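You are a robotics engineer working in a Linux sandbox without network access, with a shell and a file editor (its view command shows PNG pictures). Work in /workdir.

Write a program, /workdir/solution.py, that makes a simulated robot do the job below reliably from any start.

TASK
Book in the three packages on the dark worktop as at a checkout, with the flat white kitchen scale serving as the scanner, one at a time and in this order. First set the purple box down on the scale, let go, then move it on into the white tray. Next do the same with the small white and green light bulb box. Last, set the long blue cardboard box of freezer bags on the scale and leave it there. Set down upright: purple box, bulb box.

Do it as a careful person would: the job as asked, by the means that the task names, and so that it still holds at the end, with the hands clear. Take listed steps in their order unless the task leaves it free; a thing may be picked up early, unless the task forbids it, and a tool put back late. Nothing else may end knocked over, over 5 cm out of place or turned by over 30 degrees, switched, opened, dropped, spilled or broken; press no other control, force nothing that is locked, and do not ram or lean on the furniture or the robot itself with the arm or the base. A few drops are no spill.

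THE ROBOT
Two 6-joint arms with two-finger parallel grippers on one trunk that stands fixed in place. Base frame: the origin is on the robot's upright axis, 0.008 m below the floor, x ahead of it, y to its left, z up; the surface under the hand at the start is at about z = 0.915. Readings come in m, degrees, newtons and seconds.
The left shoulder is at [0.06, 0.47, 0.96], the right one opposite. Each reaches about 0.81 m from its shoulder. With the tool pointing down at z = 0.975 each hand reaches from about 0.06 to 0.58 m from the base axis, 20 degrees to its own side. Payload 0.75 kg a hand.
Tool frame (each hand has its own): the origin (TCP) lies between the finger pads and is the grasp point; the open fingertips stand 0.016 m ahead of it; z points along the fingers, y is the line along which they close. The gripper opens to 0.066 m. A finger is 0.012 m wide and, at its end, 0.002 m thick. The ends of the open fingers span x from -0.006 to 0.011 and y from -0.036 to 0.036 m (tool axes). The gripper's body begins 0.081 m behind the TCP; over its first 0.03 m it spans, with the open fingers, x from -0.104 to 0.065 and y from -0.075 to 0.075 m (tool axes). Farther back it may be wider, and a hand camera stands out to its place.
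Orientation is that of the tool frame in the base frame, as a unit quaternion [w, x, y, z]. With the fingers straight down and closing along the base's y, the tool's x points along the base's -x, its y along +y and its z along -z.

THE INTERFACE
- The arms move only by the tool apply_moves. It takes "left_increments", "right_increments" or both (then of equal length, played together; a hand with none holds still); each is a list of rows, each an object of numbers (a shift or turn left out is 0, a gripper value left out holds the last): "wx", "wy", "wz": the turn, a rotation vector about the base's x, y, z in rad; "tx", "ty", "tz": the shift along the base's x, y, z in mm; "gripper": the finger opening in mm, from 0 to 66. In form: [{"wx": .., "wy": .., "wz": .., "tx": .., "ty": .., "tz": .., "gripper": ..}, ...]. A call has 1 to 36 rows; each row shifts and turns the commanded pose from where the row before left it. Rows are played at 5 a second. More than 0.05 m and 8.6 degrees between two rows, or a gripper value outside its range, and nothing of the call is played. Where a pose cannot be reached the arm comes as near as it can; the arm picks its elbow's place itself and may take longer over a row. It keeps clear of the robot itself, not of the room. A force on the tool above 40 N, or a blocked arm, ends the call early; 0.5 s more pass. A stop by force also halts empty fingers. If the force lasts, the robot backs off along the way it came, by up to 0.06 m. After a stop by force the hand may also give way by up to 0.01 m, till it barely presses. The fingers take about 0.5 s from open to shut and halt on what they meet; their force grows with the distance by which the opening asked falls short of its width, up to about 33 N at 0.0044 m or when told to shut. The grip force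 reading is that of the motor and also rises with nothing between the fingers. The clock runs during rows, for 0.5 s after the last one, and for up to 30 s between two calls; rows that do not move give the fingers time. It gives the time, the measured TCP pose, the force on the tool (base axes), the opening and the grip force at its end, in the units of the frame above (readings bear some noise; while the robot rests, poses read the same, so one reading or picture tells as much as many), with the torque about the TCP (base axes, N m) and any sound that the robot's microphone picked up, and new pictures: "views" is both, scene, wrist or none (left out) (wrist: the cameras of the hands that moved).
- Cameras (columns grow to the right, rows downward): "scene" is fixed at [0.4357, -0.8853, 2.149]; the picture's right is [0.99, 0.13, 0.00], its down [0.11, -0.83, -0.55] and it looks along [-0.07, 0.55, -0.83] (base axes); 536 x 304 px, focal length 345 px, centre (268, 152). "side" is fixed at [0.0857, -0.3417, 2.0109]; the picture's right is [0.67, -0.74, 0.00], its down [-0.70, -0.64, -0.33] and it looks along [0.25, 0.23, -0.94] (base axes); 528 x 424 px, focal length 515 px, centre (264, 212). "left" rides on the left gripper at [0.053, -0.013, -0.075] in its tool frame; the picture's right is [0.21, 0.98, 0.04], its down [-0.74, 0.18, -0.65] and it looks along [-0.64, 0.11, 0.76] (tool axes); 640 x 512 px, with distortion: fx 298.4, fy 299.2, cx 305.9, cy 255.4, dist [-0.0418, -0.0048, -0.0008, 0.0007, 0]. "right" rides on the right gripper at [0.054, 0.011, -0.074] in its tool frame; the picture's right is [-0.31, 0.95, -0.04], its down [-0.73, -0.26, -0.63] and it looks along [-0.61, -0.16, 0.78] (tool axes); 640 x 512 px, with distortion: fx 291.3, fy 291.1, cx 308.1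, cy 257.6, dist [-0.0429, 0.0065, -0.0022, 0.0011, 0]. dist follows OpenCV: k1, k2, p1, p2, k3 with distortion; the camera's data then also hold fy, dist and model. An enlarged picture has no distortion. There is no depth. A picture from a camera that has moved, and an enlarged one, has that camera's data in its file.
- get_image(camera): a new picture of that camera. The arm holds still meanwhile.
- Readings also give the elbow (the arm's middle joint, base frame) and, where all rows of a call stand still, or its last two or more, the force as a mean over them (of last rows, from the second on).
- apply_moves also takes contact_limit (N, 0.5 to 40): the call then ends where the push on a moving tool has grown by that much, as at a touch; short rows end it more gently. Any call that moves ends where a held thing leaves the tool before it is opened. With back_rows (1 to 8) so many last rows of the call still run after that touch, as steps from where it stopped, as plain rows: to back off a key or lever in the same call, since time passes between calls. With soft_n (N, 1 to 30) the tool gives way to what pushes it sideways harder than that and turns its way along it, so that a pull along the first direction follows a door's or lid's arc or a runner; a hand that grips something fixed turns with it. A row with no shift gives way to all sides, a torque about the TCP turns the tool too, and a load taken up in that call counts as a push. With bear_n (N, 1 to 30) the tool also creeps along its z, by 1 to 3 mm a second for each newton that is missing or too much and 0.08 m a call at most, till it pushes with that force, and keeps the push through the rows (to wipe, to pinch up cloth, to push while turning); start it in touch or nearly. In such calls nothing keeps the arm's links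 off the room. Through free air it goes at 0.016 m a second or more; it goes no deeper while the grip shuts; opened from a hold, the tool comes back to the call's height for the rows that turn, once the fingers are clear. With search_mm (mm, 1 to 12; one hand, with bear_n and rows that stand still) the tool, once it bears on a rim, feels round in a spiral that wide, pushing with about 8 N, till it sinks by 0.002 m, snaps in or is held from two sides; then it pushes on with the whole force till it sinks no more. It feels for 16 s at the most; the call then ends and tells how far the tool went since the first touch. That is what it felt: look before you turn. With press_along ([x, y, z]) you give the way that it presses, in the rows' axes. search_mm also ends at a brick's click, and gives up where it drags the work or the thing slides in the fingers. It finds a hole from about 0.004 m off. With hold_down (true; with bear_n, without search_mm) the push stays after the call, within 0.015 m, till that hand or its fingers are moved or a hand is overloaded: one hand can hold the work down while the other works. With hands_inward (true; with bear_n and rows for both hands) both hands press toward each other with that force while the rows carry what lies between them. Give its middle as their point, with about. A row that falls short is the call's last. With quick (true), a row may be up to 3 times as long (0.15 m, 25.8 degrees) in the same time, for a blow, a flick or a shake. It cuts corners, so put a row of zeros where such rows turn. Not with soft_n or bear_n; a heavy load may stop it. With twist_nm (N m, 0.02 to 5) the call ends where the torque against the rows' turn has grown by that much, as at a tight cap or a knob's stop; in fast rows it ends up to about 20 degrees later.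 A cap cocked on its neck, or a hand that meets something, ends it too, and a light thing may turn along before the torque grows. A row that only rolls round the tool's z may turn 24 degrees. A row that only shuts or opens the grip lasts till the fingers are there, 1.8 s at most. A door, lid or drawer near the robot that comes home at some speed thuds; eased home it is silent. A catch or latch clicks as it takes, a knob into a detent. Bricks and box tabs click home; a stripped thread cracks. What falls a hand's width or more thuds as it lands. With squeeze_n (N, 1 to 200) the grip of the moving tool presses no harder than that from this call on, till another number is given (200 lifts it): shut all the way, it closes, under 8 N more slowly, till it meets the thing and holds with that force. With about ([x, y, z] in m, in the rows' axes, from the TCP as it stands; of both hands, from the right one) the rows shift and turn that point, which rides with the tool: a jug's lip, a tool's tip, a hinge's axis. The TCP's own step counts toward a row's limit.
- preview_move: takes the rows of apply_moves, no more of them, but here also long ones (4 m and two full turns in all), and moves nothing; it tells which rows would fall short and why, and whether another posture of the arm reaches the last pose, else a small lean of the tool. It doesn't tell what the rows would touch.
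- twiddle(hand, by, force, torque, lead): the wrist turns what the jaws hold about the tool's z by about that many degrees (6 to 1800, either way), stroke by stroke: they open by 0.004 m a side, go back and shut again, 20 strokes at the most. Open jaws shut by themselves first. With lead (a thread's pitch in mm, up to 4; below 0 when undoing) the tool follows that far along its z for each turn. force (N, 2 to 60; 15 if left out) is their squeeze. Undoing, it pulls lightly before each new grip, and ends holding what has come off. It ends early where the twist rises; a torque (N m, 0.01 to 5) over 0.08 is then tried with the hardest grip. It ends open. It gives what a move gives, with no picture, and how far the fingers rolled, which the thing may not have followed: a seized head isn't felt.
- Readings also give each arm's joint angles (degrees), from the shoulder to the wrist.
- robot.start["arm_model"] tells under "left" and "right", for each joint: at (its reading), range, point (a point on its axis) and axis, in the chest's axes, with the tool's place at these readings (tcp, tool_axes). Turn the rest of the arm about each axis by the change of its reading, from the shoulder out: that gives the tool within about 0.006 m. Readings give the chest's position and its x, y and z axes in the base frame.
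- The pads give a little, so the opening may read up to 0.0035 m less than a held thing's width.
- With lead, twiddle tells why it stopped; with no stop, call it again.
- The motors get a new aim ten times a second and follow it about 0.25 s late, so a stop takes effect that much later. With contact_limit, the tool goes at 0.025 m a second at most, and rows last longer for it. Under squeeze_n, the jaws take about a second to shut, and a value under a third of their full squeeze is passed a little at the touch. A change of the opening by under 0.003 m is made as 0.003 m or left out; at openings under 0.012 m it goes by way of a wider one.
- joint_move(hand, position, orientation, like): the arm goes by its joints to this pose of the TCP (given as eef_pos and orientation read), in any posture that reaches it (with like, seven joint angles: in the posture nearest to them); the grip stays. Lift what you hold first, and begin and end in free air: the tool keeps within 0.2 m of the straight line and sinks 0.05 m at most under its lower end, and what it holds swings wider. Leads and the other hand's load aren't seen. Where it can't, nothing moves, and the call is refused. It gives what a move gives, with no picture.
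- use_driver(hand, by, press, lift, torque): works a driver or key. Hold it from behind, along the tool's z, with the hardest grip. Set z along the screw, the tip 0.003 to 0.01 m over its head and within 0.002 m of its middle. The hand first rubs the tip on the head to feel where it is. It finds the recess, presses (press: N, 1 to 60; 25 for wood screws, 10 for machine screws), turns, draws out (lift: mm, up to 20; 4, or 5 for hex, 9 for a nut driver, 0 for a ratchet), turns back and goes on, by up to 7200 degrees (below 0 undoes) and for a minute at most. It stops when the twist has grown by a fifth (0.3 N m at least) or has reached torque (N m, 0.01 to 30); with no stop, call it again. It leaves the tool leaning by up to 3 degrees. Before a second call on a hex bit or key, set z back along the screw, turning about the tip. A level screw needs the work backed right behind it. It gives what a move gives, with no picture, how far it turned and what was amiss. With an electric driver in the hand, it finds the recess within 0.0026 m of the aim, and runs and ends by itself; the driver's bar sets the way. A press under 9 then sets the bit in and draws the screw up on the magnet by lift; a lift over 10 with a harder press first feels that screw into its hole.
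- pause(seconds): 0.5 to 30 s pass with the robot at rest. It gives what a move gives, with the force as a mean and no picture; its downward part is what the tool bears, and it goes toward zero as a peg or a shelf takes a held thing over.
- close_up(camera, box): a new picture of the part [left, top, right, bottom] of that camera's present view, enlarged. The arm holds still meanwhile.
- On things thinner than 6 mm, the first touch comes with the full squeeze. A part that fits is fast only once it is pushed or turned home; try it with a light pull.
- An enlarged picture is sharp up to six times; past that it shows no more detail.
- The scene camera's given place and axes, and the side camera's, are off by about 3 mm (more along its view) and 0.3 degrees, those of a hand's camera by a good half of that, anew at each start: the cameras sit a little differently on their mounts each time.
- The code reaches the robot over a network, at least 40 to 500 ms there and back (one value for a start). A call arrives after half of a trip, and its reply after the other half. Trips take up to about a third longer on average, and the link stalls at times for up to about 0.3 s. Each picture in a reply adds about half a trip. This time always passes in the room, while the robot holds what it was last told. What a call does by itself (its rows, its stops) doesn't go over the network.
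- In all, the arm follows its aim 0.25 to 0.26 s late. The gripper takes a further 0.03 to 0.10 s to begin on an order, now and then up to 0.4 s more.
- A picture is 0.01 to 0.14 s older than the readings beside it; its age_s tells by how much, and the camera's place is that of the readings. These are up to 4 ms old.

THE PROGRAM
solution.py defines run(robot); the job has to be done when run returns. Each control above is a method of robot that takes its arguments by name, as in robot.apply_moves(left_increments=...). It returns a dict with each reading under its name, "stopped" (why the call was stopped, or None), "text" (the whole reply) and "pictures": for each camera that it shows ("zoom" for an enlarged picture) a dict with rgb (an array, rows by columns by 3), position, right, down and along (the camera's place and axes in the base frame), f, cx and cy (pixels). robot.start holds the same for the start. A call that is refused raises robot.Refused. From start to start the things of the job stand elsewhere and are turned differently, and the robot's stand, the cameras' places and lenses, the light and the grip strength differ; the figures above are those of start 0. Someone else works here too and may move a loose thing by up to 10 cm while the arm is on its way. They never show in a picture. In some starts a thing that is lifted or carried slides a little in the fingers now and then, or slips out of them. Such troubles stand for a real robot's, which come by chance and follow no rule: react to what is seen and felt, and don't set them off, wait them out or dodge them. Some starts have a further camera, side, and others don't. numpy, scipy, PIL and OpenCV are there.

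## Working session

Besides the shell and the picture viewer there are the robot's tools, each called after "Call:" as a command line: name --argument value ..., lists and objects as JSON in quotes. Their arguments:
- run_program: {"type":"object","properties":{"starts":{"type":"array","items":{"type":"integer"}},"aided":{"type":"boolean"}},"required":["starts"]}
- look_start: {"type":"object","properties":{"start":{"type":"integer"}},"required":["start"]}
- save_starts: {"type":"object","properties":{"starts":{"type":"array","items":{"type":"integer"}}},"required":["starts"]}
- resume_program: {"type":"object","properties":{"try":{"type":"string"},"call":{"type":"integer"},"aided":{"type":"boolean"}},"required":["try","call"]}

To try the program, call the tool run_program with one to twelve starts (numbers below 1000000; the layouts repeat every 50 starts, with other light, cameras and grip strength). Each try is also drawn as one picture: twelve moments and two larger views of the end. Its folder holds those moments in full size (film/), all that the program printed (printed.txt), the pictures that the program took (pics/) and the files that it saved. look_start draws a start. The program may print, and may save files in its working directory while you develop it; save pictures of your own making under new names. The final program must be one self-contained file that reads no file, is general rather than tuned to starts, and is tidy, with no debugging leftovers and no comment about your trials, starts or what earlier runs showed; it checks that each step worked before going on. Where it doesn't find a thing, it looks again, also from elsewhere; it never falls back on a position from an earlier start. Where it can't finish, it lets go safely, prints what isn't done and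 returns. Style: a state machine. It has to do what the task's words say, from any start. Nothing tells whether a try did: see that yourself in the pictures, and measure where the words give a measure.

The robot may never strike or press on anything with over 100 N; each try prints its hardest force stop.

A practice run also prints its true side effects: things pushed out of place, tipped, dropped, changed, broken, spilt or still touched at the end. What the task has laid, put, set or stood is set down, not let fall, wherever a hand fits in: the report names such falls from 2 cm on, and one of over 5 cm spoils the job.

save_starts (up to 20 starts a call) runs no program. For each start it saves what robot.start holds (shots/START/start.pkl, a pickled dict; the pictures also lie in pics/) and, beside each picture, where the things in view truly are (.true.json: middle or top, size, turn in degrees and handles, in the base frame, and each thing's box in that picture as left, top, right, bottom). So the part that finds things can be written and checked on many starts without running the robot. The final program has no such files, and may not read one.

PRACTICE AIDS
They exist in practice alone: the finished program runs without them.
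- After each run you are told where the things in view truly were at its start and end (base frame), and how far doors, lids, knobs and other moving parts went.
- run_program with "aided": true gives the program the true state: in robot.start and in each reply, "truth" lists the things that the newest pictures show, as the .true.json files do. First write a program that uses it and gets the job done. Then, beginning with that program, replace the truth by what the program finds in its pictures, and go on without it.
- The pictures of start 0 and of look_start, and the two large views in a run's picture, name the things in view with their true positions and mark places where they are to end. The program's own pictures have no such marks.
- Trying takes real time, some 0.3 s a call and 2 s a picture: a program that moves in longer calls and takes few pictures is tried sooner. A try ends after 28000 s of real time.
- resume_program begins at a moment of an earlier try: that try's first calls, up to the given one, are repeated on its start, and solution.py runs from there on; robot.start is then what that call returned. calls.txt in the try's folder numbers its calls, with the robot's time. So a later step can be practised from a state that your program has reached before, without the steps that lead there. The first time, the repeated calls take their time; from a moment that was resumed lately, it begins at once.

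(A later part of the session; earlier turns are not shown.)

```bash
cd /workdir; mkdir -p tools; cat > tools/common.py <<'E'
import pickle, json, glob, os, numpy as np
def load(s):
    st=pickle.load(open(f'/workdir/shots/{s}/start.pkl','rb'))
    things=[]
    for f in sorted(glob.glob(f'/workdir/shots/{s}/pics/*.true.json')):
        things+=json.load(open(f))['things']
    return st, parse(things)
def parse(things):
    T={}
    for t in things:
        n=t['name']
        if n=='household box':
            n='blue' if max(t['size'])>0.16 else 'purple'
        elif n=='bulb box': n='bulb'
        elif n=='fruit tray': n='traytop' if 'top' in t else 'tray'
        elif n=='kitchen scale': n='scale'
        elif n=='kitchen scale pan': n='pan'
        T[n]=t
    return T
def starts(): return sorted(int(d) for d in os.listdir('/workdir/shots'))
E
python3 -c "
import sys; sys.path.insert(0,'tools')
from common import *
names=set()
for s in starts():
    st,T=load(s); names|=set(T)
    print(s, 'side' in st['pictures'], st['right_eef_pos'], st['left_eef_pos'])
    for n in ['purple','bulb','blue','scale','pan','tray','mini oven timer dial','blender plug']:
        t=T.get(n)
        if t: print('   ',n,t.get('centre',t.get('top')),t.get('size'),t.get('yaw'),t.get('tilt'),t.get('foot_top_z'),t.get('axis'))
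print(names)
"
```

```text
0 True [0.2701, -0.2292, 1.1507] [0.2933, 0.4114, 1.1574]
    purple [0.384, -0.267, 0.965] [0.12, 0.05, 0.1] 123.0 0 [0.915, 1.015] None
    bulb [0.337, -0.396, 0.97] [0.06, 0.06, 0.11] 84.0 0 [0.915, 1.025] None
    blue [0.343, -0.508, 0.94] [0.2, 0.045, 0.05] 25.0 0 [0.915, 0.965] None
    scale [0.409, -0.082, 0.924] [0.17, 0.22, 0.018] -90.0 0 [0.915, 0.933] None
    pan [0.427, -0.082, 0.933] [0.146, 0.14] -90.0 None None None
    tray [0.413, 0.158, 0.922] [0.24, 0.16, 0.014] -105.0 0 [0.915, 0.929] None
    mini oven timer dial [0.535, -0.143, 1.036] None None None None [0.99, -0.1, 0.0]
    blender plug [0.528, -0.372, 0.94] [0.036, 0.036, 0.049] 2.0 11 [0.912, 0.967] None
1 True [0.2933, -0.1986, 1.113] [0.276, 0.0909, 1.1126]
    purple [0.349, -0.198, 0.954] [0.12, 0.05, 0.1] -5.0 0 [0.904, 1.004] None
    bulb [0.315, -0.31, 0.959] [0.06, 0.06, 0.11] -20.0 0 [0.904, 1.014] None
    blue [0.371, -0.447, 0.929] [0.2, 0.045, 0.05] 23.0 0 [0.904, 0.954] None
    scale [0.403, -0.006, 0.913] [0.17, 0.22, 0.018] -96.0 0 [0.904, 0.922] None
    pan [0.421, -0.008, 0.922] [0.146, 0.14] -96.0 None None None
    tray [0.387, 0.229, 0.911] [0.24, 0.16, 0.014] -89.0 0 [0.904, 0.918] None
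    mini oven timer dial [0.53, -0.065, 1.025] None None None None [1.0, -0.03, 0.0]
    blender plug [0.58, -0.257, 0.928] [0.036, 0.036, 0.049] -4.0 11 [0.9, 0.955] None
2 True [0.2636, -0.121, 1.1114] [0.3042, 0.1823, 1.1117]
    purple [0.337, -0.112, 0.953] [0.12, 0.05, 0.1] 76.0 0 [0.903, 1.003] None
    bulb [0.372, -0.227, 0.958] [0.06, 0.06, 0.11] -91.0 0 [0.903, 1.013] None
    blue [0.354, -0.3, 0.928] [0.2, 0.045, 0.05] 176.0 0 [0.903, 0.953] None
    scale [0.363, 0.056, 0.912] [0.17, 0.22, 0.018] -84.0 0 [0.903, 0.921] None
    pan [0.381, 0.058, 0.921] [0.146, 0.14] -84.0 None None None
    tray [0.339, 0.298, 0.91] [0.24, 0.16, 0.014] -94.0 0 [0.903, 0.917] None
    mini oven timer dial [0.499, 0.015, 1.024] None None None None [1.0, 0.03, 0.0]
    blender plug [0.525, -0.19, 0.927] [0.036, 0.036, 0.049] 10.0 12 [0.899, 0.954] None
3 True [0.2935, -0.1984, 1.1077] [0.2838, 0.0638, 1.1067]
    purple [0.444, -0.167, 0.948] [0.12, 0.05, 0.1] 137.0 0 [0.898, 0.998] None
    bulb [0.34, -0.275, 0.953] [0.06, 0.06, 0.11] -137.0 0 [0.898, 1.008] None
    blue [0.402, -0.467, 0.923] [0.2, 0.045, 0.05] -167.0 0 [0.898, 0.948] None
    scale [0.395, 0.008, 0.907] [0.17, 0.22, 0.018] -82.0 0 [0.898, 0.916] None
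    pan [0.413, 0.011, 0.916] [0.146, 0.14] -82.0 None None None
    tray [0.34, 0.268, 0.905] [0.24, 0.16, 0.014] -86.0 0 [0.898, 0.912] None
    mini oven timer dial [0.518, -0.04, 1.019] None None None None [1.0, 0.05, 0.0]
    blender plug [0.546, -0.267, 0.922] [0.036, 0.036, 0.049] 10.0 11 [0.895, 0.95] None
4 True [0.3306, -0.2571, 1.116] [0.2855, 0.0535, 1.1147]
    purple [0.367, -0.178, 0.957] [0.12, 0.05, 0.1] -91.0 0 [0.907, 1.007] None
    bulb [0.463, -0.338, 0.962] [0.06, 0.06, 0.11] 119.0 0 [0.907, 1.017] None
    blue [0.339, -0.444, 0.932] [0.2, 0.045, 0.05] 86.0 0 [0.907, 0.957] None
    scale [0.397, -0.007, 0.916] [0.17, 0.22, 0.018] -96.0 0 [0.907, 0.925] None
    pan [0.415, -0.009, 0.925] [0.146, 0.14] -96.0 None None None
    tray [0.347, 0.241, 0.914] [0.24, 0.16, 0.014] -85.0 0 [0.907, 0.921] None
    mini oven timer dial [0.528, -0.056, 1.028] None None None None [1.0, 0.07, 0.0]
    blender plug [0.56, -0.282, 0.931] [0.036, 0.036, 0.049] 11.0 11 [0.903, 0.959] None
5 True [0.276, -0.0909, 1.1215] [0.2707, 0.1047, 1.1219]
    purple [0.37, -0.115, 0.963] [0.12, 0.05, 0.1] 81.0 0 [0.913, 1.013] None
    bulb [0.451, -0.222, 0.968] [0.06, 0.06, 0.11] -150.0 0 [0.913, 1.023] None
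    blue [0.518, -0.341, 0.938] [0.2, 0.045, 0.05] -138.0 0 [0.913, 0.963] None
    scale [0.461, 0.075, 0.922] [0.17, 0.22, 0.018] -90.0 0 [0.913, 0.931] None
    pan [0.479, 0.075, 0.931] [0.146, 0.14] -90.0 None None None
    tray [0.423, 0.321, 0.92] [0.24, 0.16, 0.014] -91.0 0 [0.913, 0.927] None
    mini oven timer dial [0.598, 0.024, 1.034] None None None None [1.0, 0.06, 0.0]
    blender plug [0.645, -0.182, 0.937] [0.036, 0.036, 0.049] 4.0 11 [0.91, 0.965] None
6 True [0.2827, -0.2138, 1.1581] [0.29, 0.0319, 1.0997]
    purple [0.418, -0.245, 0.952] [0.12, 0.05, 0.1] -20.0 0 [0.902, 1.002] None
    bulb [0.374, -0.366, 0.957] [0.06, 0.06, 0.11] 155.0 0 [0.902, 1.012] None
    blue [0.436, -0.482, 0.927] [0.2, 0.045, 0.05] 9.0 0 [0.902, 0.952] None
    scale [0.448, -0.039, 0.911] [0.17, 0.22, 0.018] -93.0 0 [0.902, 0.92] None
    pan [0.466, -0.04, 0.92] [0.146, 0.14] -93.0 None None None
    tray [0.434, 0.186, 0.909] [0.24, 0.16, 0.014] -92.0 0 [0.902, 0.916] None
    mini oven timer dial [0.575, -0.091, 1.023] None None None None [1.0, 0.01, 0.0]
    blender plug [0.616, -0.315, 0.926] [0.036, 0.036, 0.049] -3.0 11 [0.898, 0.953] None
7 True [0.2993, -0.1899, 1.1259] [0.2839, 0.0636, 1.1246]
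    purple [0.348, -0.217, 0.967] [0.12, 0.05, 0.1] 66.0 0 [0.917, 1.017] None
    bulb [0.412, -0.351, 0.972] [0.06, 0.06, 0.11] 131.0 0 [0.917, 1.027] None
    blue [0.406, -0.48, 0.942] [0.2, 0.045, 0.05] -31.0 0 [0.917, 0.967] None
    scale [0.407, -0.05, 0.926] [0.17, 0.22, 0.018] -102.0 0 [0.917, 0.935] None
    pan [0.425, -0.053, 0.935] [0.146, 0.14] -102.0 None None None
    tray [0.401, 0.19, 0.924] [0.24, 0.16, 0.014] -98.0 0 [0.917, 0.931] None
    mini oven timer dial [0.524, -0.118, 1.038] None None None None [1.0, -0.09, 0.0]
    blender plug [0.561, -0.3, 0.941] [0.036, 0.036, 0.049] -14.0 11 [0.913, 0.968] None
8 True [0.261, -0.1264, 1.1172] [0.2621, 0.1247, 1.1174]
    purple [0.368, -0.126, 0.958] [0.12, 0.05, 0.1] -175.0 0 [0.908, 1.008] None
    bulb [0.464, -0.246, 0.963] [0.06, 0.06, 0.11] 179.0 0 [0.908, 1.018] None
    blue [0.473, -0.385, 0.933] [0.2, 0.045, 0.05] 165.0 0 [0.908, 0.958] None
    scale [0.431, 0.042, 0.917] [0.17, 0.22, 0.018] -93.0 0 [0.908, 0.926] None
    pan [0.449, 0.041, 0.926] [0.146, 0.14] -93.0 None None None
    tray [0.41, 0.286, 0.915] [0.24, 0.16, 0.014] -93.0 0 [0.908, 0.922] None
    mini oven timer dial [0.573, -0.005, 1.029] None None None None [1.0, 0.05, 0.0]
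    blender plug [0.601, -0.208, 0.932] [0.036, 0.036, 0.049] 10.0 12 [0.905, 0.96] None
9 True [0.3059, -0.1791, 1.119] [0.2867, 0.0494, 1.1177]
    purple [0.363, -0.185, 0.96] [0.12, 0.05, 0.1] 7.0 0 [0.91, 1.01] None
    bulb [0.31, -0.285, 0.965] [0.06, 0.06, 0.11] -174.0 0 [0.91, 1.02] None
    blue [0.425, -0.392, 0.935] [0.2, 0.045, 0.05] 8.0 0 [0.91, 0.96] None
    scale [0.404, -0.023, 0.919] [0.17, 0.22, 0.018] -90.0 0 [0.91, 0.928] None
    pan [0.422, -0.023, 0.928] [0.146, 0.14] -90.0 None None None
    tray [0.394, 0.209, 0.917] [0.24, 0.16, 0.014] -92.0 0 [0.91, 0.924] None
    mini oven timer dial [0.538, -0.075, 1.031] None None None None [1.0, -0.02, 0.0]
    blender plug [0.55, -0.304, 0.934] [0.036, 0.036, 0.049] 6.0 11 [0.907, 0.962] None
10 True [0.3102, -0.1712, 1.109] [0.2834, 0.0651, 1.109]
    purple [0.426, -0.177, 0.95] [0.12, 0.05, 0.1] -46.0 0 [0.9, 1.0] None
    bulb [0.401, -0.277, 0.955] [0.06, 0.06, 0.11] 11.0 0 [0.9, 1.01] None
    blue [0.461, -0.391, 0.925] [0.2, 0.045, 0.05] -152.0 0 [0.9, 0.95] None
    scale [0.427, 0.009, 0.909] [0.17, 0.22, 0.018] -94.0 0 [0.9, 0.918] None
    pan [0.445, 0.007, 0.918] [0.146, 0.14] -94.0 None None None
    tray [0.382, 0.256, 0.907] [0.24, 0.16, 0.014] -79.0 0 [0.9, 0.914] None
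    mini oven timer dial [0.56, -0.029, 1.021] None None None None [1.0, 0.08, 0.0]
    blender plug [0.593, -0.255, 0.924] [0.036, 0.036, 0.049] 12.0 11 [0.897, 0.952] None
11 True [0.2728, -0.2271, 1.16] [0.2884, 0.0389, 1.1112]
    purple [0.43, -0.233, 0.953] [0.12, 0.05, 0.1] 1.0 0 [0.903, 1.003] None
    bulb [0.37, -0.364, 0.958] [0.06, 0.06, 0.11] 138.0 0 [0.903, 1.013] None
    blue [0.398, -0.493, 0.928] [0.2, 0.045, 0.05] -8.0 0 [0.903, 0.953] None
    scale [0.41, -0.049, 0.912] [0.17, 0.22, 0.018] -106.0 0 [0.903, 0.921] None
    pan [0.428, -0.054, 0.921] [0.146, 0.14] -106.0 None None None
    tray [0.395, 0.19, 0.91] [0.24, 0.16, 0.014] -100.0 0 [0.903, 0.917] None
    mini oven timer dial [0.531, -0.1, 1.024] None None None None [1.0, -0.05, 0.0]
    blender plug [0.561, -0.302, 0.928] [0.036, 0.036, 0.049] -2.0 11 [0.9, 0.955] None
12 True [0.3129, -0.1672, 1.1211] [0.2762, 0.0909, 1.121]
    purple [0.343, -0.173, 0.962] [0.12, 0.05, 0.1] -68.0 0 [0.912, 1.012] None
    bulb [0.451, -0.298, 0.967] [0.06, 0.06, 0.11] 122.0 0 [0.912, 1.022] None
    blue [0.378, -0.445, 0.937] [0.2, 0.045, 0.05] 31.0 0 [0.912, 0.962] None
    scale [0.426, -0.016, 0.921] [0.17, 0.22, 0.018] -101.0 0 [0.912, 0.93] None
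    pan [0.444, -0.019, 0.93] [0.146, 0.14] -101.0 None None None
    tray [0.436, 0.242, 0.919] [0.24, 0.16, 0.014] -90.0 0 [0.912, 0.926] None
    mini oven timer dial [0.565, -0.08, 1.033] None None None None [1.0, -0.09, 0.0]
    blender plug [0.561, -0.308, 0.936] [0.036, 0.036, 0.049] 2.0 11 [0.909, 0.964] None
13 True [0.2719, -0.1002, 1.123] [0.2642, 0.1207, 1.1236]
    purple [0.457, -0.115, 0.965] [0.12, 0.05, 0.1] 28.0 0 [0.915, 1.015] None
    bulb [0.36, -0.239, 0.97] [0.06, 0.06, 0.11] -59.0 0 [0.915, 1.025] None
    blue [0.494, -0.32, 0.94] [0.2, 0.045, 0.05] 50.0 0 [0.915, 0.965] None
    scale [0.449, 0.048, 0.924] [0.17, 0.22, 0.018] -93.0 0 [0.915, 0.933] None
    pan [0.467, 0.048, 0.933] [0.146, 0.14] -93.0 None None None
    tray [0.42, 0.277, 0.922] [0.24, 0.16, 0.014] -87.0 0 [0.915, 0.929] None
    mini oven timer dial [0.576, -0.002, 1.036] None None None None [1.0, 0.03, 0.0]
    blender plug [0.653, -0.197, 0.939] [0.036, 0.036, 0.049] -16.0 11 [0.912, 0.967] None
14 True [0.3309, -0.2558, 1.1128] [0.2825, 0.067, 1.1106]
    purple [0.39, -0.195, 0.953] [0.12, 0.05, 0.1] 5.0 0 [0.903, 1.003] None
    bulb [0.38, -0.285, 0.958] [0.06, 0.06, 0.11] 117.0 0 [0.903, 1.013] None
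    blue [0.404, -0.446, 0.928] [0.2, 0.045, 0.05] -173.0 0 [0.903, 0.953] None
    scale [0.435, -0.033, 0.912] [0.17, 0.22, 0.018] -102.0 0 [0.903, 0.921] None
    pan [0.453, -0.036, 0.921] [0.146, 0.14] -102.0 None None None
    tray [0.423, 0.232, 0.91] [0.24, 0.16, 0.014] -96.0 0 [0.903, 0.917] None
    mini oven timer dial [0.561, -0.086, 1.024] None None None None [1.0, -0.05, 0.0]
    blender plug [0.562, -0.296, 0.927] [0.036, 0.036, 0.049] 10.0 11 [0.9, 0.955] None
15 True [0.3481, -0.6952, 1.0958] [0.2664, 0.1152, 1.1091]
    purple [0.53, -0.089, 0.95] [0.12, 0.05, 0.1] 58.0 0 [0.9, 1.0] None
    bulb [0.56, -0.193, 0.955] [0.06, 0.06, 0.11] -159.0 0 [0.9, 1.01] None
    blue [0.555, -0.289, 0.925] [0.2, 0.045, 0.05] 163.0 0 [0.9, 0.95] None
    scale [0.529, 0.085, 0.909] [0.17, 0.22, 0.018] -95.0 0 [0.9, 0.918] None
    pan [0.547, 0.084, 0.918] [0.146, 0.14] -95.0 None None None
    tray [0.49, 0.34, 0.907] [0.24, 0.16, 0.014] -80.0 0 [0.9, 0.914] None
    mini oven timer dial [0.672, 0.055, 1.021] None None None None [0.99, 0.11, 0.0]
16 True [0.2599, -0.1298, 1.1082] [0.2746, 0.0934, 1.1082]
    purple [0.402, -0.165, 0.95] [0.12, 0.05, 0.1] -98.0 0 [0.9, 1.0] None
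    bulb [0.425, -0.374, 0.955] [0.06, 0.06, 0.11] 133.0 0 [0.9, 1.01] None
    blue [0.276, -0.444, 0.925] [0.2, 0.045, 0.05] -80.0 0 [0.9, 0.95] None
    scale [0.36, 0.012, 0.909] [0.17, 0.22, 0.018] -80.0 0 [0.9, 0.918] None
    pan [0.378, 0.015, 0.918] [0.146, 0.14] -80.0 None None None
    tray [0.323, 0.263, 0.907] [0.24, 0.16, 0.014] -88.0 0 [0.9, 0.914] None
    mini oven timer dial [0.49, -0.026, 1.021] None None None None [1.0, 0.03, 0.0]
    blender plug [0.513, -0.254, 0.924] [0.036, 0.036, 0.049] 9.0 11 [0.896, 0.951] None
17 True [0.2996, -0.2927, 1.1566] [0.2284, 0.6417, 1.1575]
    purple [0.367, -0.31, 0.964] [0.12, 0.05, 0.1] -23.0 0 [0.914, 1.014] None
    bulb [0.422, -0.446, 0.969] [0.06, 0.06, 0.11] 94.0 0 [0.914, 1.024] None
    blue [0.41, -0.573, 0.939] [0.2, 0.045, 0.05] 4.0 0 [0.914, 0.964] None
    scale [0.423, -0.13, 0.923] [0.17, 0.22, 0.018] -97.0 0 [0.914, 0.932] None
    pan [0.441, -0.132, 0.932] [0.146, 0.14] -97.0 None None None
    mini oven timer dial [0.554, -0.193, 1.035] None None None None [1.0, -0.1, 0.0]
    blender plug [0.548, -0.422, 0.938] [0.036, 0.036, 0.049] 2.0 11 [0.911, 0.966] None
18 True [0.2594, -0.1302, 1.122] [0.2737, 0.0975, 1.1214]
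    purple [0.452, -0.195, 0.963] [0.12, 0.05, 0.1] 47.0 0 [0.913, 1.013] None
    bulb [0.495, -0.301, 0.968] [0.06, 0.06, 0.11] -121.0 0 [0.913, 1.023] None
    blue [0.417, -0.397, 0.938] [0.2, 0.045, 0.05] -170.0 0 [0.913, 0.963] None
    scale [0.439, -0.021, 0.922] [0.17, 0.22, 0.018] -76.0 0 [0.913, 0.931] None
    pan [0.457, -0.017, 0.931] [0.146, 0.14] -76.0 None None None
    tray [0.416, 0.227, 0.92] [0.24, 0.16, 0.014] -88.0 0 [0.913, 0.927] None
    mini oven timer dial [0.564, -0.072, 1.034] None None None None [1.0, -0.01, 0.0]
    blender plug [0.579, -0.274, 0.937] [0.036, 0.036, 0.049] 7.0 11 [0.91, 0.965] None
19 True [0.2892, -0.2051, 1.1205] [0.2809, 0.0741, 1.1194]
    purple [0.313, -0.187, 0.961] [0.12, 0.05, 0.1] -102.0 0 [0.911, 1.011] None
    bulb [0.405, -0.255, 0.966] [0.06, 0.06, 0.11] -17.0 0 [0.911, 1.021] None
    blue [0.383, -0.39, 0.936] [0.2, 0.045, 0.05] -165.0 0 [0.911, 0.961] None
    scale [0.371, 0.001, 0.92] [0.17, 0.22, 0.018] -94.0 0 [0.911, 0.929] None
    pan [0.389, 0.0, 0.929] [0.146, 0.14] -94.0 None None None
    tray [0.345, 0.235, 0.918] [0.24, 0.16, 0.014] -90.0 0 [0.911, 0.925] None
    mini oven timer dial [0.505, -0.058, 1.032] None None None None [1.0, 0.0, 0.0]
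    blender plug [0.505, -0.308, 0.935] [0.036, 0.036, 0.049] 17.0 11 [0.907, 0.963] None
20 True [0.3096, -0.1715, 1.1205] [0.2841, 0.0605, 1.119]
    purple [0.476, -0.153, 0.961] [0.12, 0.05, 0.1] -18.0 0 [0.911, 1.011] None
    bulb [0.407, -0.316, 0.966] [0.06, 0.06, 0.11] 57.0 0 [0.911, 1.021] None
    blue [0.497, -0.449, 0.936] [0.2, 0.045, 0.05] 7.0 0 [0.911, 0.961] None
    scale [0.426, -0.011, 0.92] [0.17, 0.22, 0.018] -86.0 0 [0.911, 0.929] None
    pan [0.444, -0.009, 0.929] [0.146, 0.14] -86.0 None None None
    tray [0.395, 0.23, 0.918] [0.24, 0.16, 0.014] -90.0 0 [0.911, 0.925] None
    mini oven timer dial [0.562, -0.044, 1.032] None None None None [1.0, 0.09, 0.0]
    blender plug [0.585, -0.267, 0.936] [0.036, 0.036, 0.049] 21.0 11 [0.908, 0.963] None
21 True [0.3088, -0.7386, 1.0999] [0.276, 0.0913, 1.1124]
    purple [0.521, -0.183, 0.954] [0.12, 0.05, 0.1] 121.0 0 [0.904, 1.004] None
    bulb [0.384, -0.22, 0.959] [0.06, 0.06, 0.11] -23.0 0 [0.904, 1.014] None
    blue [0.446, -0.41, 0.929] [0.2, 0.045, 0.05] -155.0 0 [0.904, 0.954] None
    scale [0.483, 0.008, 0.913] [0.17, 0.22, 0.018] -84.0 0 [0.904, 0.922] None
    pan [0.501, 0.01, 0.922] [0.146, 0.14] -84.0 None None None
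    tray [0.473, 0.245, 0.911] [0.24, 0.16, 0.014] -97.0 0 [0.904, 0.918] None
    mini oven timer dial [0.606, -0.054, 1.025] None None None None [1.0, -0.03, 0.0]
22 True [0.3302, -0.7177, 1.1005] [0.2639, 0.1196, 1.1118]
    purple [0.499, -0.135, 0.953] [0.12, 0.05, 0.1] -135.0 0 [0.903, 1.003] None
    bulb [0.381, -0.233, 0.958] [0.06, 0.06, 0.11] -79.0 0 [0.903, 1.013] None
    blue [0.433, -0.365, 0.928] [0.2, 0.045, 0.05] 158.0 0 [0.903, 0.953] None
    scale [0.495, 0.052, 0.912] [0.17, 0.22, 0.018] -88.0 0 [0.903, 0.921] None
    pan [0.513, 0.052, 0.921] [0.146, 0.14] -88.0 None None None
    tray [0.465, 0.296, 0.91] [0.24, 0.16, 0.014] -89.0 0 [0.903, 0.917] None
    mini oven timer dial [0.618, -0.002, 1.024] None None None None [1.0, -0.01, 0.0]
23 True [0.2447, -0.6656, 1.1209] [0.2681, 0.1114, 1.1256]
    purple [0.499, -0.148, 0.966] [0.12, 0.05, 0.1] 3.0 0 [0.916, 1.016] None
    bulb [0.503, -0.299, 0.971] [0.06, 0.06, 0.11] 169.0 0 [0.916, 1.026] None
    blue [0.427, -0.408, 0.941] [0.2, 0.045, 0.05] 21.0 0 [0.916, 0.966] None
    scale [0.461, 0.026, 0.925] [0.17, 0.22, 0.018] -90.0 0 [0.916, 0.934] None
    pan [0.479, 0.026, 0.934] [0.146, 0.14] -90.0 None None None
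    tray [0.44, 0.265, 0.923] [0.24, 0.16, 0.014] -89.0 0 [0.916, 0.93] None
    mini oven timer dial [0.596, -0.023, 1.037] None None None None [1.0, -0.02, 0.0]
24 True [0.2701, -0.1064, 1.1305] [0.2658, 0.1183, 1.1436]
    purple [0.361, -0.115, 0.95] [0.12, 0.05, 0.1] 40.0 0 [0.9, 1.0] None
    bulb [0.355, -0.251, 0.955] [0.06, 0.06, 0.11] -148.0 0 [0.9, 1.01] None
    blue [0.419, -0.373, 0.925] [0.2, 0.045, 0.05] -171.0 0 [0.9, 0.95] None
    scale [0.426, 0.052, 0.909] [0.17, 0.22, 0.018] -86.0 0 [0.9, 0.918] None
    pan [0.444, 0.053, 0.918] [0.146, 0.14] -86.0 None None None
    tray [0.404, 0.298, 0.907] [0.24, 0.16, 0.014] -91.0 0 [0.9, 0.914] None
    mini oven timer dial [0.556, 0.0, 1.021] None None None None [1.0, -0.01, 0.0]
    blender plug [0.57, -0.228, 0.924] [0.036, 0.036, 0.049] 7.0 11 [0.897, 0.952] None
25 True [0.2646, -0.1204, 1.1382] [0.2677, 0.1123, 1.1148]
    purple [0.406, -0.195, 0.956] [0.12, 0.05, 0.1] 38.0 0 [0.906, 1.006] None
    bulb [0.275, -0.221, 0.961] [0.06, 0.06, 0.11] -32.0 0 [0.906, 1.016] None
    blue [0.343, -0.404, 0.931] [0.2, 0.045, 0.05] 49.0 0 [0.906, 0.956] None
    scale [0.374, 0.009, 0.915] [0.17, 0.22, 0.018] -85.0 0 [0.906, 0.924] None
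    pan [0.392, 0.01, 0.924] [0.146, 0.14] -85.0 None None None
    tray [0.373, 0.252, 0.913] [0.24, 0.16, 0.014] -99.0 0 [0.906, 0.92] None
    mini oven timer dial [0.51, -0.057, 1.027] None None None None [1.0, -0.06, 0.0]
    blender plug [0.513, -0.286, 0.93] [0.036, 0.036, 0.049] 4.0 11 [0.902, 0.958] None
26 True [0.3077, -0.1752, 1.1213] [0.2787, 0.082, 1.1201]
    purple [0.307, -0.183, 0.962] [0.12, 0.05, 0.1] 126.0 0 [0.912, 1.012] None
    bulb [0.281, -0.288, 0.967] [0.06, 0.06, 0.11] 5.0 0 [0.912, 1.022] None
    blue [0.36, -0.415, 0.937] [0.2, 0.045, 0.05] 31.0 0 [0.912, 0.962] None
    scale [0.38, 0.008, 0.921] [0.17, 0.22, 0.018] -89.0 0 [0.912, 0.93] None
    pan [0.398, 0.008, 0.93] [0.146, 0.14] -89.0 None None None
    tray [0.376, 0.242, 0.919] [0.24, 0.16, 0.014] -98.0 0 [0.912, 0.926] None
    mini oven timer dial [0.512, -0.06, 1.033] None None None None [1.0, -0.03, 0.0]
    blender plug [0.521, -0.289, 0.936] [0.036, 0.036, 0.049] 5.0 11 [0.908, 0.964] None
27 True [0.2705, -0.1026, 1.1185] [0.2738, 0.0973, 1.1186]
    purple [0.357, -0.165, 0.96] [0.12, 0.05, 0.1] -120.0 0 [0.91, 1.01] None
    bulb [0.475, -0.268, 0.965] [0.06, 0.06, 0.11] 136.0 0 [0.91, 1.02] None
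    blue [0.461, -0.38, 0.935] [0.2, 0.045, 0.05] 34.0 0 [0.91, 0.96] None
    scale [0.403, 0.037, 0.919] [0.17, 0.22, 0.018] -81.0 0 [0.91, 0.928] None
    pan [0.42, 0.04, 0.928] [0.146, 0.14] -81.0 None None None
    tray [0.352, 0.274, 0.917] [0.24, 0.16, 0.014] -83.0 0 [0.91, 0.924] None
    mini oven timer dial [0.535, 0.004, 1.031] None None None None [0.99, 0.1, 0.0]
    blender plug [0.575, -0.222, 0.934] [0.036, 0.036, 0.049] 13.0 11 [0.906, 0.961] None
28 True [0.2858, -0.2091, 1.1252] [0.293, 0.4112, 1.1577]
    purple [0.293, -0.232, 0.966] [0.12, 0.05, 0.1] 102.0 0 [0.916, 1.016] None
    bulb [0.32, -0.344, 0.971] [0.06, 0.06, 0.11] -152.0 0 [0.916, 1.026] None
    blue [0.406, -0.453, 0.941] [0.2, 0.045, 0.05] 175.0 0 [0.916, 0.966] None
    scale [0.399, -0.064, 0.925] [0.17, 0.22, 0.018] -94.0 0 [0.916, 0.934] None
    pan [0.417, -0.065, 0.934] [0.146, 0.14] -94.0 None None None
    tray [0.403, 0.179, 0.923] [0.24, 0.16, 0.014] -100.0 0 [0.916, 0.93] None
    mini oven timer dial [0.532, -0.121, 1.037] None None None None [1.0, -0.09, 0.0]
    blender plug [0.53, -0.321, 0.94] [0.036, 0.036, 0.049] 23.0 9 [0.913, 0.967] None
29 True [0.2981, -0.1913, 1.1338] [0.2813, 0.0704, 1.1113]
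    purple [0.392, -0.188, 0.953] [0.12, 0.05, 0.1] 7.0 0 [0.903, 1.003] None
    bulb [0.408, -0.305, 0.958] [0.06, 0.06, 0.11] 142.0 0 [0.903, 1.013] None
    blue [0.383, -0.432, 0.928] [0.2, 0.045, 0.05] -176.0 0 [0.903, 0.953] None
    scale [0.451, -0.019, 0.912] [0.17, 0.22, 0.018] -107.0 0 [0.903, 0.921] None
    pan [0.468, -0.025, 0.921] [0.146, 0.14] -107.0 None None None
    tray [0.444, 0.241, 0.91] [0.24, 0.16, 0.014] -100.0 0 [0.903, 0.917] None
    mini oven timer dial [0.571, -0.089, 1.024] None None None None [0.99, -0.11, 0.0]
    blender plug [0.55, -0.346, 0.927] [0.036, 0.036, 0.049] 8.0 11 [0.899, 0.954] None
30 True [0.283, -0.0657, 1.1251] [0.2658, 0.117, 1.1266]
    purple [0.437, -0.087, 0.967] [0.12, 0.05, 0.1] 179.0 0 [0.917, 1.017] None
    bulb [0.393, -0.193, 0.972] [0.06, 0.06, 0.11] 71.0 0 [0.917, 1.027] None
    blue [0.481, -0.336, 0.942] [0.2, 0.045, 0.05] 146.0 0 [0.917, 0.967] None
    scale [0.433, 0.082, 0.926] [0.17, 0.22, 0.018] -83.0 0 [0.917, 0.935] None
    pan [0.451, 0.084, 0.935] [0.146, 0.14] -83.0 None None None
    tray [0.389, 0.322, 0.924] [0.24, 0.16, 0.014] -76.0 0 [0.917, 0.931] None
    mini oven timer dial [0.57, 0.043, 1.038] None None None None [0.99, 0.12, 0.0]
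    blender plug [0.613, -0.182, 0.941] [0.036, 0.036, 0.049] 14.0 11 [0.913, 0.969] None
31 True [0.261, -0.1264, 1.1194] [0.2745, 0.0953, 1.1193]
    purple [0.408, -0.149, 0.961] [0.12, 0.05, 0.1] 45.0 0 [0.911, 1.011] None
    bulb [0.452, -0.257, 0.966] [0.06, 0.06, 0.11] 7.0 0 [0.911, 1.021] None
    blue [0.401, -0.359, 0.936] [0.2, 0.045, 0.05] -178.0 0 [0.911, 0.961] None
    scale [0.422, 0.029, 0.92] [0.17, 0.22, 0.018] -82.0 0 [0.911, 0.929] None
    pan [0.44, 0.032, 0.929] [0.146, 0.14] -82.0 None None None
    tray [0.392, 0.256, 0.918] [0.24, 0.16, 0.014] -82.0 0 [0.911, 0.925] None
    mini oven timer dial [0.569, -0.018, 1.032] None None None None [1.0, 0.07, 0.0]
    blender plug [0.6, -0.245, 0.935] [0.036, 0.036, 0.049] 11.0 11 [0.907, 0.963] None
32 True [0.2742, -0.095, 1.1207] [0.2619, 0.1253, 1.1216]
    purple [0.364, -0.096, 0.962] [0.12, 0.05, 0.1] -145.0 0 [0.912, 1.012] None
    bulb [0.45, -0.239, 0.967] [0.06, 0.06, 0.11] -136.0 0 [0.912, 1.022] None
    blue [0.397, -0.373, 0.937] [0.2, 0.045, 0.05] -148.0 0 [0.912, 0.962] None
    scale [0.391, 0.077, 0.921] [0.17, 0.22, 0.018] -86.0 0 [0.912, 0.93] None
    pan [0.409, 0.078, 0.93] [0.146, 0.14] -86.0 None None None
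    tray [0.357, 0.298, 0.919] [0.24, 0.16, 0.014] -88.0 0 [0.912, 0.926] None
    mini oven timer dial [0.526, 0.032, 1.033] None None None None [1.0, 0.05, 0.0]
    blender plug [0.591, -0.174, 0.937] [0.036, 0.036, 0.049] -8.0 11 [0.909, 0.964] None
33 True [0.2969, -0.7487, 1.1019] [0.2739, 0.0958, 1.1082]
    purple [0.503, -0.183, 0.95] [0.12, 0.05, 0.1] -177.0 0 [0.9, 1.0] None
    bulb [0.392, -0.314, 0.955] [0.06, 0.06, 0.11] -141.0 0 [0.9, 1.01] None
    blue [0.512, -0.432, 0.925] [0.2, 0.045, 0.05] -140.0 0 [0.9, 0.95] None
    scale [0.444, -0.004, 0.909] [0.17, 0.22, 0.018] -84.0 0 [0.9, 0.918] None
    pan [0.462, -0.002, 0.918] [0.146, 0.14] -84.0 None None None
    tray [0.405, 0.253, 0.907] [0.24, 0.16, 0.014] -91.0 0 [0.9, 0.914] None
    mini oven timer dial [0.584, -0.052, 1.021] None None None None [1.0, 0.06, 0.0]
34 True [0.3418, -0.3071, 1.1207] [0.2927, 0.4109, 1.1578]
    purple [0.44, -0.281, 0.961] [0.12, 0.05, 0.1] 157.0 0 [0.911, 1.011] None
    bulb [0.419, -0.442, 0.966] [0.06, 0.06, 0.11] -142.0 0 [0.911, 1.021] None
    blue [0.408, -0.561, 0.936] [0.2, 0.045, 0.05] 178.0 0 [0.911, 0.961] None
    scale [0.456, -0.095, 0.92] [0.17, 0.22, 0.018] -76.0 0 [0.911, 0.929] None
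    pan [0.473, -0.091, 0.929] [0.146, 0.14] -76.0 None None None
    tray [0.431, 0.153, 0.918] [0.24, 0.16, 0.014] -91.0 0 [0.911, 0.925] None
    mini oven timer dial [0.576, -0.148, 1.032] None None None None [1.0, -0.03, 0.0]
    blender plug [0.585, -0.377, 0.935] [0.036, 0.036, 0.049] 6.0 11 [0.907, 0.963] None
35 True [0.3025, -0.1839, 1.1152] [0.2775, 0.0849, 1.1147]
    purple [0.377, -0.149, 0.956] [0.12, 0.05, 0.1] -133.0 0 [0.906, 1.006] None
    bulb [0.363, -0.279, 0.961] [0.06, 0.06, 0.11] 37.0 0 [0.906, 1.016] None
    blue [0.363, -0.412, 0.931] [0.2, 0.045, 0.05] 5.0 0 [0.906, 0.956] None
    scale [0.378, 0.027, 0.915] [0.17, 0.22, 0.018] -88.0 0 [0.906, 0.924] None
    pan [0.396, 0.028, 0.924] [0.146, 0.14] -88.0 None None None
    tray [0.362, 0.247, 0.913] [0.24, 0.16, 0.014] -88.0 0 [0.906, 0.92] None
    mini oven timer dial [0.509, -0.044, 1.027] None None None None [1.0, -0.04, 0.0]
    blender plug [0.516, -0.273, 0.93] [0.036, 0.036, 0.049] 5.0 11 [0.903, 0.958] None
36 True [0.3069, -0.2852, 1.1543] [0.2856, 0.0548, 1.125]
    purple [0.372, -0.244, 0.967] [0.12, 0.05, 0.1] 78.0 0 [0.917, 1.017] None
    bulb [0.463, -0.345, 0.972] [0.06, 0.06, 0.11] 168.0 0 [0.917, 1.027] None
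    blue [0.354, -0.427, 0.942] [0.2, 0.045, 0.05] -83.0 0 [0.917, 0.967] None
    scale [0.418, -0.073, 0.926] [0.17, 0.22, 0.018] -100.0 0 [0.917, 0.935] None
    pan [0.436, -0.076, 0.935] [0.146, 0.14] -100.0 None None None
    tray [0.411, 0.156, 0.924] [0.24, 0.16, 0.014] -96.0 0 [0.917, 0.931] None
    mini oven timer dial [0.551, -0.142, 1.038] None None None None [1.0, -0.09, 0.0]
    blender plug [0.548, -0.371, 0.941] [0.036, 0.036, 0.049] 2.0 11 [0.914, 0.969] None
37 True [0.3946, -0.3594, 1.1109] [0.2928, 0.4111, 1.1576]
    purple [0.422, -0.257, 0.951] [0.12, 0.05, 0.1] 173.0 0 [0.901, 1.001] None
    bulb [0.374, -0.352, 0.956] [0.06, 0.06, 0.11] -164.0 0 [0.901, 1.011] None
    blue [0.349, -0.496, 0.926] [0.2, 0.045, 0.05] -4.0 0 [0.901, 0.951] None
    pan [0.437, -0.06, 0.919] [0.146, 0.14] -90.0 None None None
    mini oven timer dial [0.533, -0.13, 1.022] None None None None [0.99, -0.11, 0.0]
    blender plug [0.551, -0.37, 0.925] [0.036, 0.036, 0.049] -14.0 11 [0.898, 0.953] None
38 True [0.3037, -0.1822, 1.1174] [0.2802, 0.0745, 1.1165]
    purple [0.483, -0.172, 0.959] [0.12, 0.05, 0.1] -16.0 0 [0.909, 1.009] None
    bulb [0.423, -0.282, 0.964] [0.06, 0.06, 0.11] -157.0 0 [0.909, 1.019] None
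    blue [0.336, -0.41, 0.934] [0.2, 0.045, 0.05] 90.0 0 [0.909, 0.959] None
    scale [0.428, -0.004, 0.918] [0.17, 0.22, 0.018] -99.0 0 [0.909, 0.927] None
    pan [0.446, -0.006, 0.927] [0.146, 0.14] -99.0 None None None
    tray [0.425, 0.24, 0.916] [0.24, 0.16, 0.014] -82.0 0 [0.909, 0.923] None
    mini oven timer dial [0.564, -0.045, 1.03] None None None None [1.0, -0.01, 0.0]
    blender plug [0.583, -0.245, 0.933] [0.036, 0.036, 0.049] 32.0 8 [0.906, 0.96] None
39 True [0.3118, -0.7356, 1.0992] [0.2668, 0.1145, 1.113]
    purple [0.444, -0.152, 0.954] [0.12, 0.05, 0.1] 13.0 0 [0.904, 1.004] None
    bulb [0.457, -0.249, 0.959] [0.06, 0.06, 0.11] -84.0 0 [0.904, 1.014] None
    blue [0.414, -0.383, 0.929] [0.2, 0.045, 0.05] -151.0 0 [0.904, 0.954] None
    scale [0.475, 0.016, 0.913] [0.17, 0.22, 0.018] -105.0 0 [0.904, 0.922] None
    pan [0.493, 0.012, 0.922] [0.146, 0.14] -105.0 None None None
    tray [0.458, 0.256, 0.911] [0.24, 0.16, 0.014] -93.0 0 [0.904, 0.918] None
    mini oven timer dial [0.598, -0.034, 1.025] None None None None [1.0, -0.03, 0.0]
{'pan', 'mini oven timer dial', 'bulb', 'kitchen scale tare button', 'washing machine start button', 'scale', 'drill bit case', 'purple', 'tray', 'drill bit case lid', 'tumble dryer condenser door', 'mini oven temperature dial', 'blue', 'washing machine temperature button', 'mini oven rack', 'blender plug', 'mini oven door', 'traytop', 'blender jug rotor', 'tumble dryer door', 'washing machine programme dial', 'worktop drawer', 'mini oven function dial', 'washing machine delay button', 'blender speed dial', 'washing machine power button', 'blender', 'blender jug'}
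```

```bash
cd /workdir; mkdir -p v; cat > tools/mont.py <<'E'
import sys; sys.path.insert(0,'/workdir/tools')
from common import *
import cv2
def mont(ims,cols,w=None):
    H=max(i.shape[0] for i in ims); W=max(i.shape[1] for i in ims)
    rows=(len(ims)+cols-1)//cols
    out=np.zeros((rows*H,cols*W,3),np.uint8)
    for k,i in enumerate(ims):
        out[(k//cols)*H:(k//cols)*H+i.shape[0],(k%cols)*W:(k%cols)*W+i.shape[1]]=i
    if w: out=cv2.resize(out,None,fx=w/out.shape[1],fy=w/out.shape[1],interpolation=cv2.INTER_AREA)
    return out
if __name__=='__main__':
    cam=sys.argv[1]; a,b=int(sys.argv[2]),int(sys.argv[3])
    ims=[]
    for s in range(a,b):
        st,T=load(s)
        im=np.ascontiguousarray(st['pictures'][cam]['rgb'][:,:,::-1])
        cv2.putText(im,str(s),(5,20),0,0.7,(0,255,255),2); ims.append(im)
    cv2.imwrite(f'/workdir/v/m_{cam}.png',mont(ims,3))
E
python3 tools/mont.py scene 0 12; python3 tools/mont.py side 0 9; python3 tools/mont.py right 0 9
python3 -c "
import sys; sys.path.insert(0,'tools')
from common import *
for s in starts()[:14]:
    st,T=load(s)
    for c in ['scene','side']:
        p=st['pictures'][c]; print(s,c,p['position'],p['along'],p['f'],p['rgb'].shape)
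"
```

```text
0 scene [ 0.4357 -0.8853  2.149 ] [-0.074   0.5453 -0.835 ] 344.9 (304, 536, 3)
0 side [ 0.0857 -0.3417  2.0109] [ 0.2469  0.2256 -0.9424] 514.6 (424, 528, 3)
1 scene [0.0289 0.4642 1.7915] [ 0.2515 -0.497  -0.8305] 357.8 (304, 536, 3)
1 side [ 0.3611 -0.0411  2.009 ] [-0.1207 -0.0802 -0.9895] 442.5 (424, 528, 3)
2 scene [ 0.3508 -1.2932  2.0156] [-0.0552  0.7911 -0.6092] 417.6 (304, 536, 3)
2 side [ 0.3707 -0.0523  2.3001] [-0.0856  0.0574 -0.9947] 582.5 (424, 528, 3)
3 scene [ 0.2271 -0.9696  2.0062] [ 0.0777  0.6615 -0.7459] 408.7 (304, 536, 3)
3 side [0.3299 0.2975 2.3178] [-0.0119 -0.2339 -0.9722] 572.7 (424, 528, 3)
4 scene [-0.769  -0.9492  2.0428] [ 0.638   0.5099 -0.577 ] 417.6 (304, 536, 3)
4 side [ 0.4761 -0.4096  2.3111] [-0.107   0.2145 -0.9708] 548.7 (424, 528, 3)
5 scene [ 0.4417 -0.6343  1.7993] [-0.106   0.5808 -0.8071] 275.4 (304, 536, 3)
5 side [0.1421 0.0954 2.0166] [ 0.2614 -0.0487 -0.964 ] 582.5 (424, 528, 3)
6 scene [0.2846 0.5195 1.7445] [ 0.0375 -0.6106 -0.791 ] 291.9 (304, 536, 3)
6 side [ 0.3936 -0.1827  1.9923] [-0.0625  0.0822 -0.9947] 367.9 (424, 528, 3)
7 scene [0.5083 0.4643 1.8068] [-0.2355 -0.5095 -0.8276] 324.6 (304, 536, 3)
7 side [ 0.4743 -0.5943  2.2773] [-0.1141  0.3089 -0.9442] 525.0 (424, 528, 3)
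8 scene [-3.0000e-04 -6.3210e-01  1.7175e+00] [ 0.4119  0.594  -0.691 ] 365.7 (304, 536, 3)
8 side [0.4402 0.0268 2.0165] [-0.0152 -0.0347 -0.9993] 455.4 (424, 528, 3)
9 scene [ 0.4053 -0.6411  1.7702] [-0.1658  0.5416 -0.8241] 285.0 (304, 536, 3)
9 side [-0.1738 -0.1696  2.2438] [ 0.3692  0.0953 -0.9245] 582.5 (424, 528, 3)
10 scene [0.5003 0.5504 1.7629] [-0.1262 -0.5766 -0.8072] 310.0 (304, 536, 3)
10 side [ 0.4452 -0.2502  2.3293] [-0.1033  0.105  -0.9891] 532.8 (424, 528, 3)
11 scene [0.2652 0.4547 1.8081] [ 0.0316 -0.5346 -0.8445] 286.4 (304, 536, 3)
11 side [ 0.4873 -0.4456  2.2944] [-0.1519  0.2659 -0.952 ] 530.7 (424, 528, 3)
12 scene [ 0.1771 -1.3141  2.2385] [ 0.0794  0.7053 -0.7044] 417.6 (304, 536, 3)
12 side [ 0.3968 -0.0818  2.0297] [-0.1025  0.0172 -0.9946] 501.5 (424, 528, 3)
13 scene [ 0.1506 -0.5924  1.7922] [ 0.2772  0.5948 -0.7546] 367.6 (304, 536, 3)
13 side [0.4827 0.4157 2.285 ] [-0.0993 -0.2994 -0.9489] 582.5 (424, 528, 3)
```

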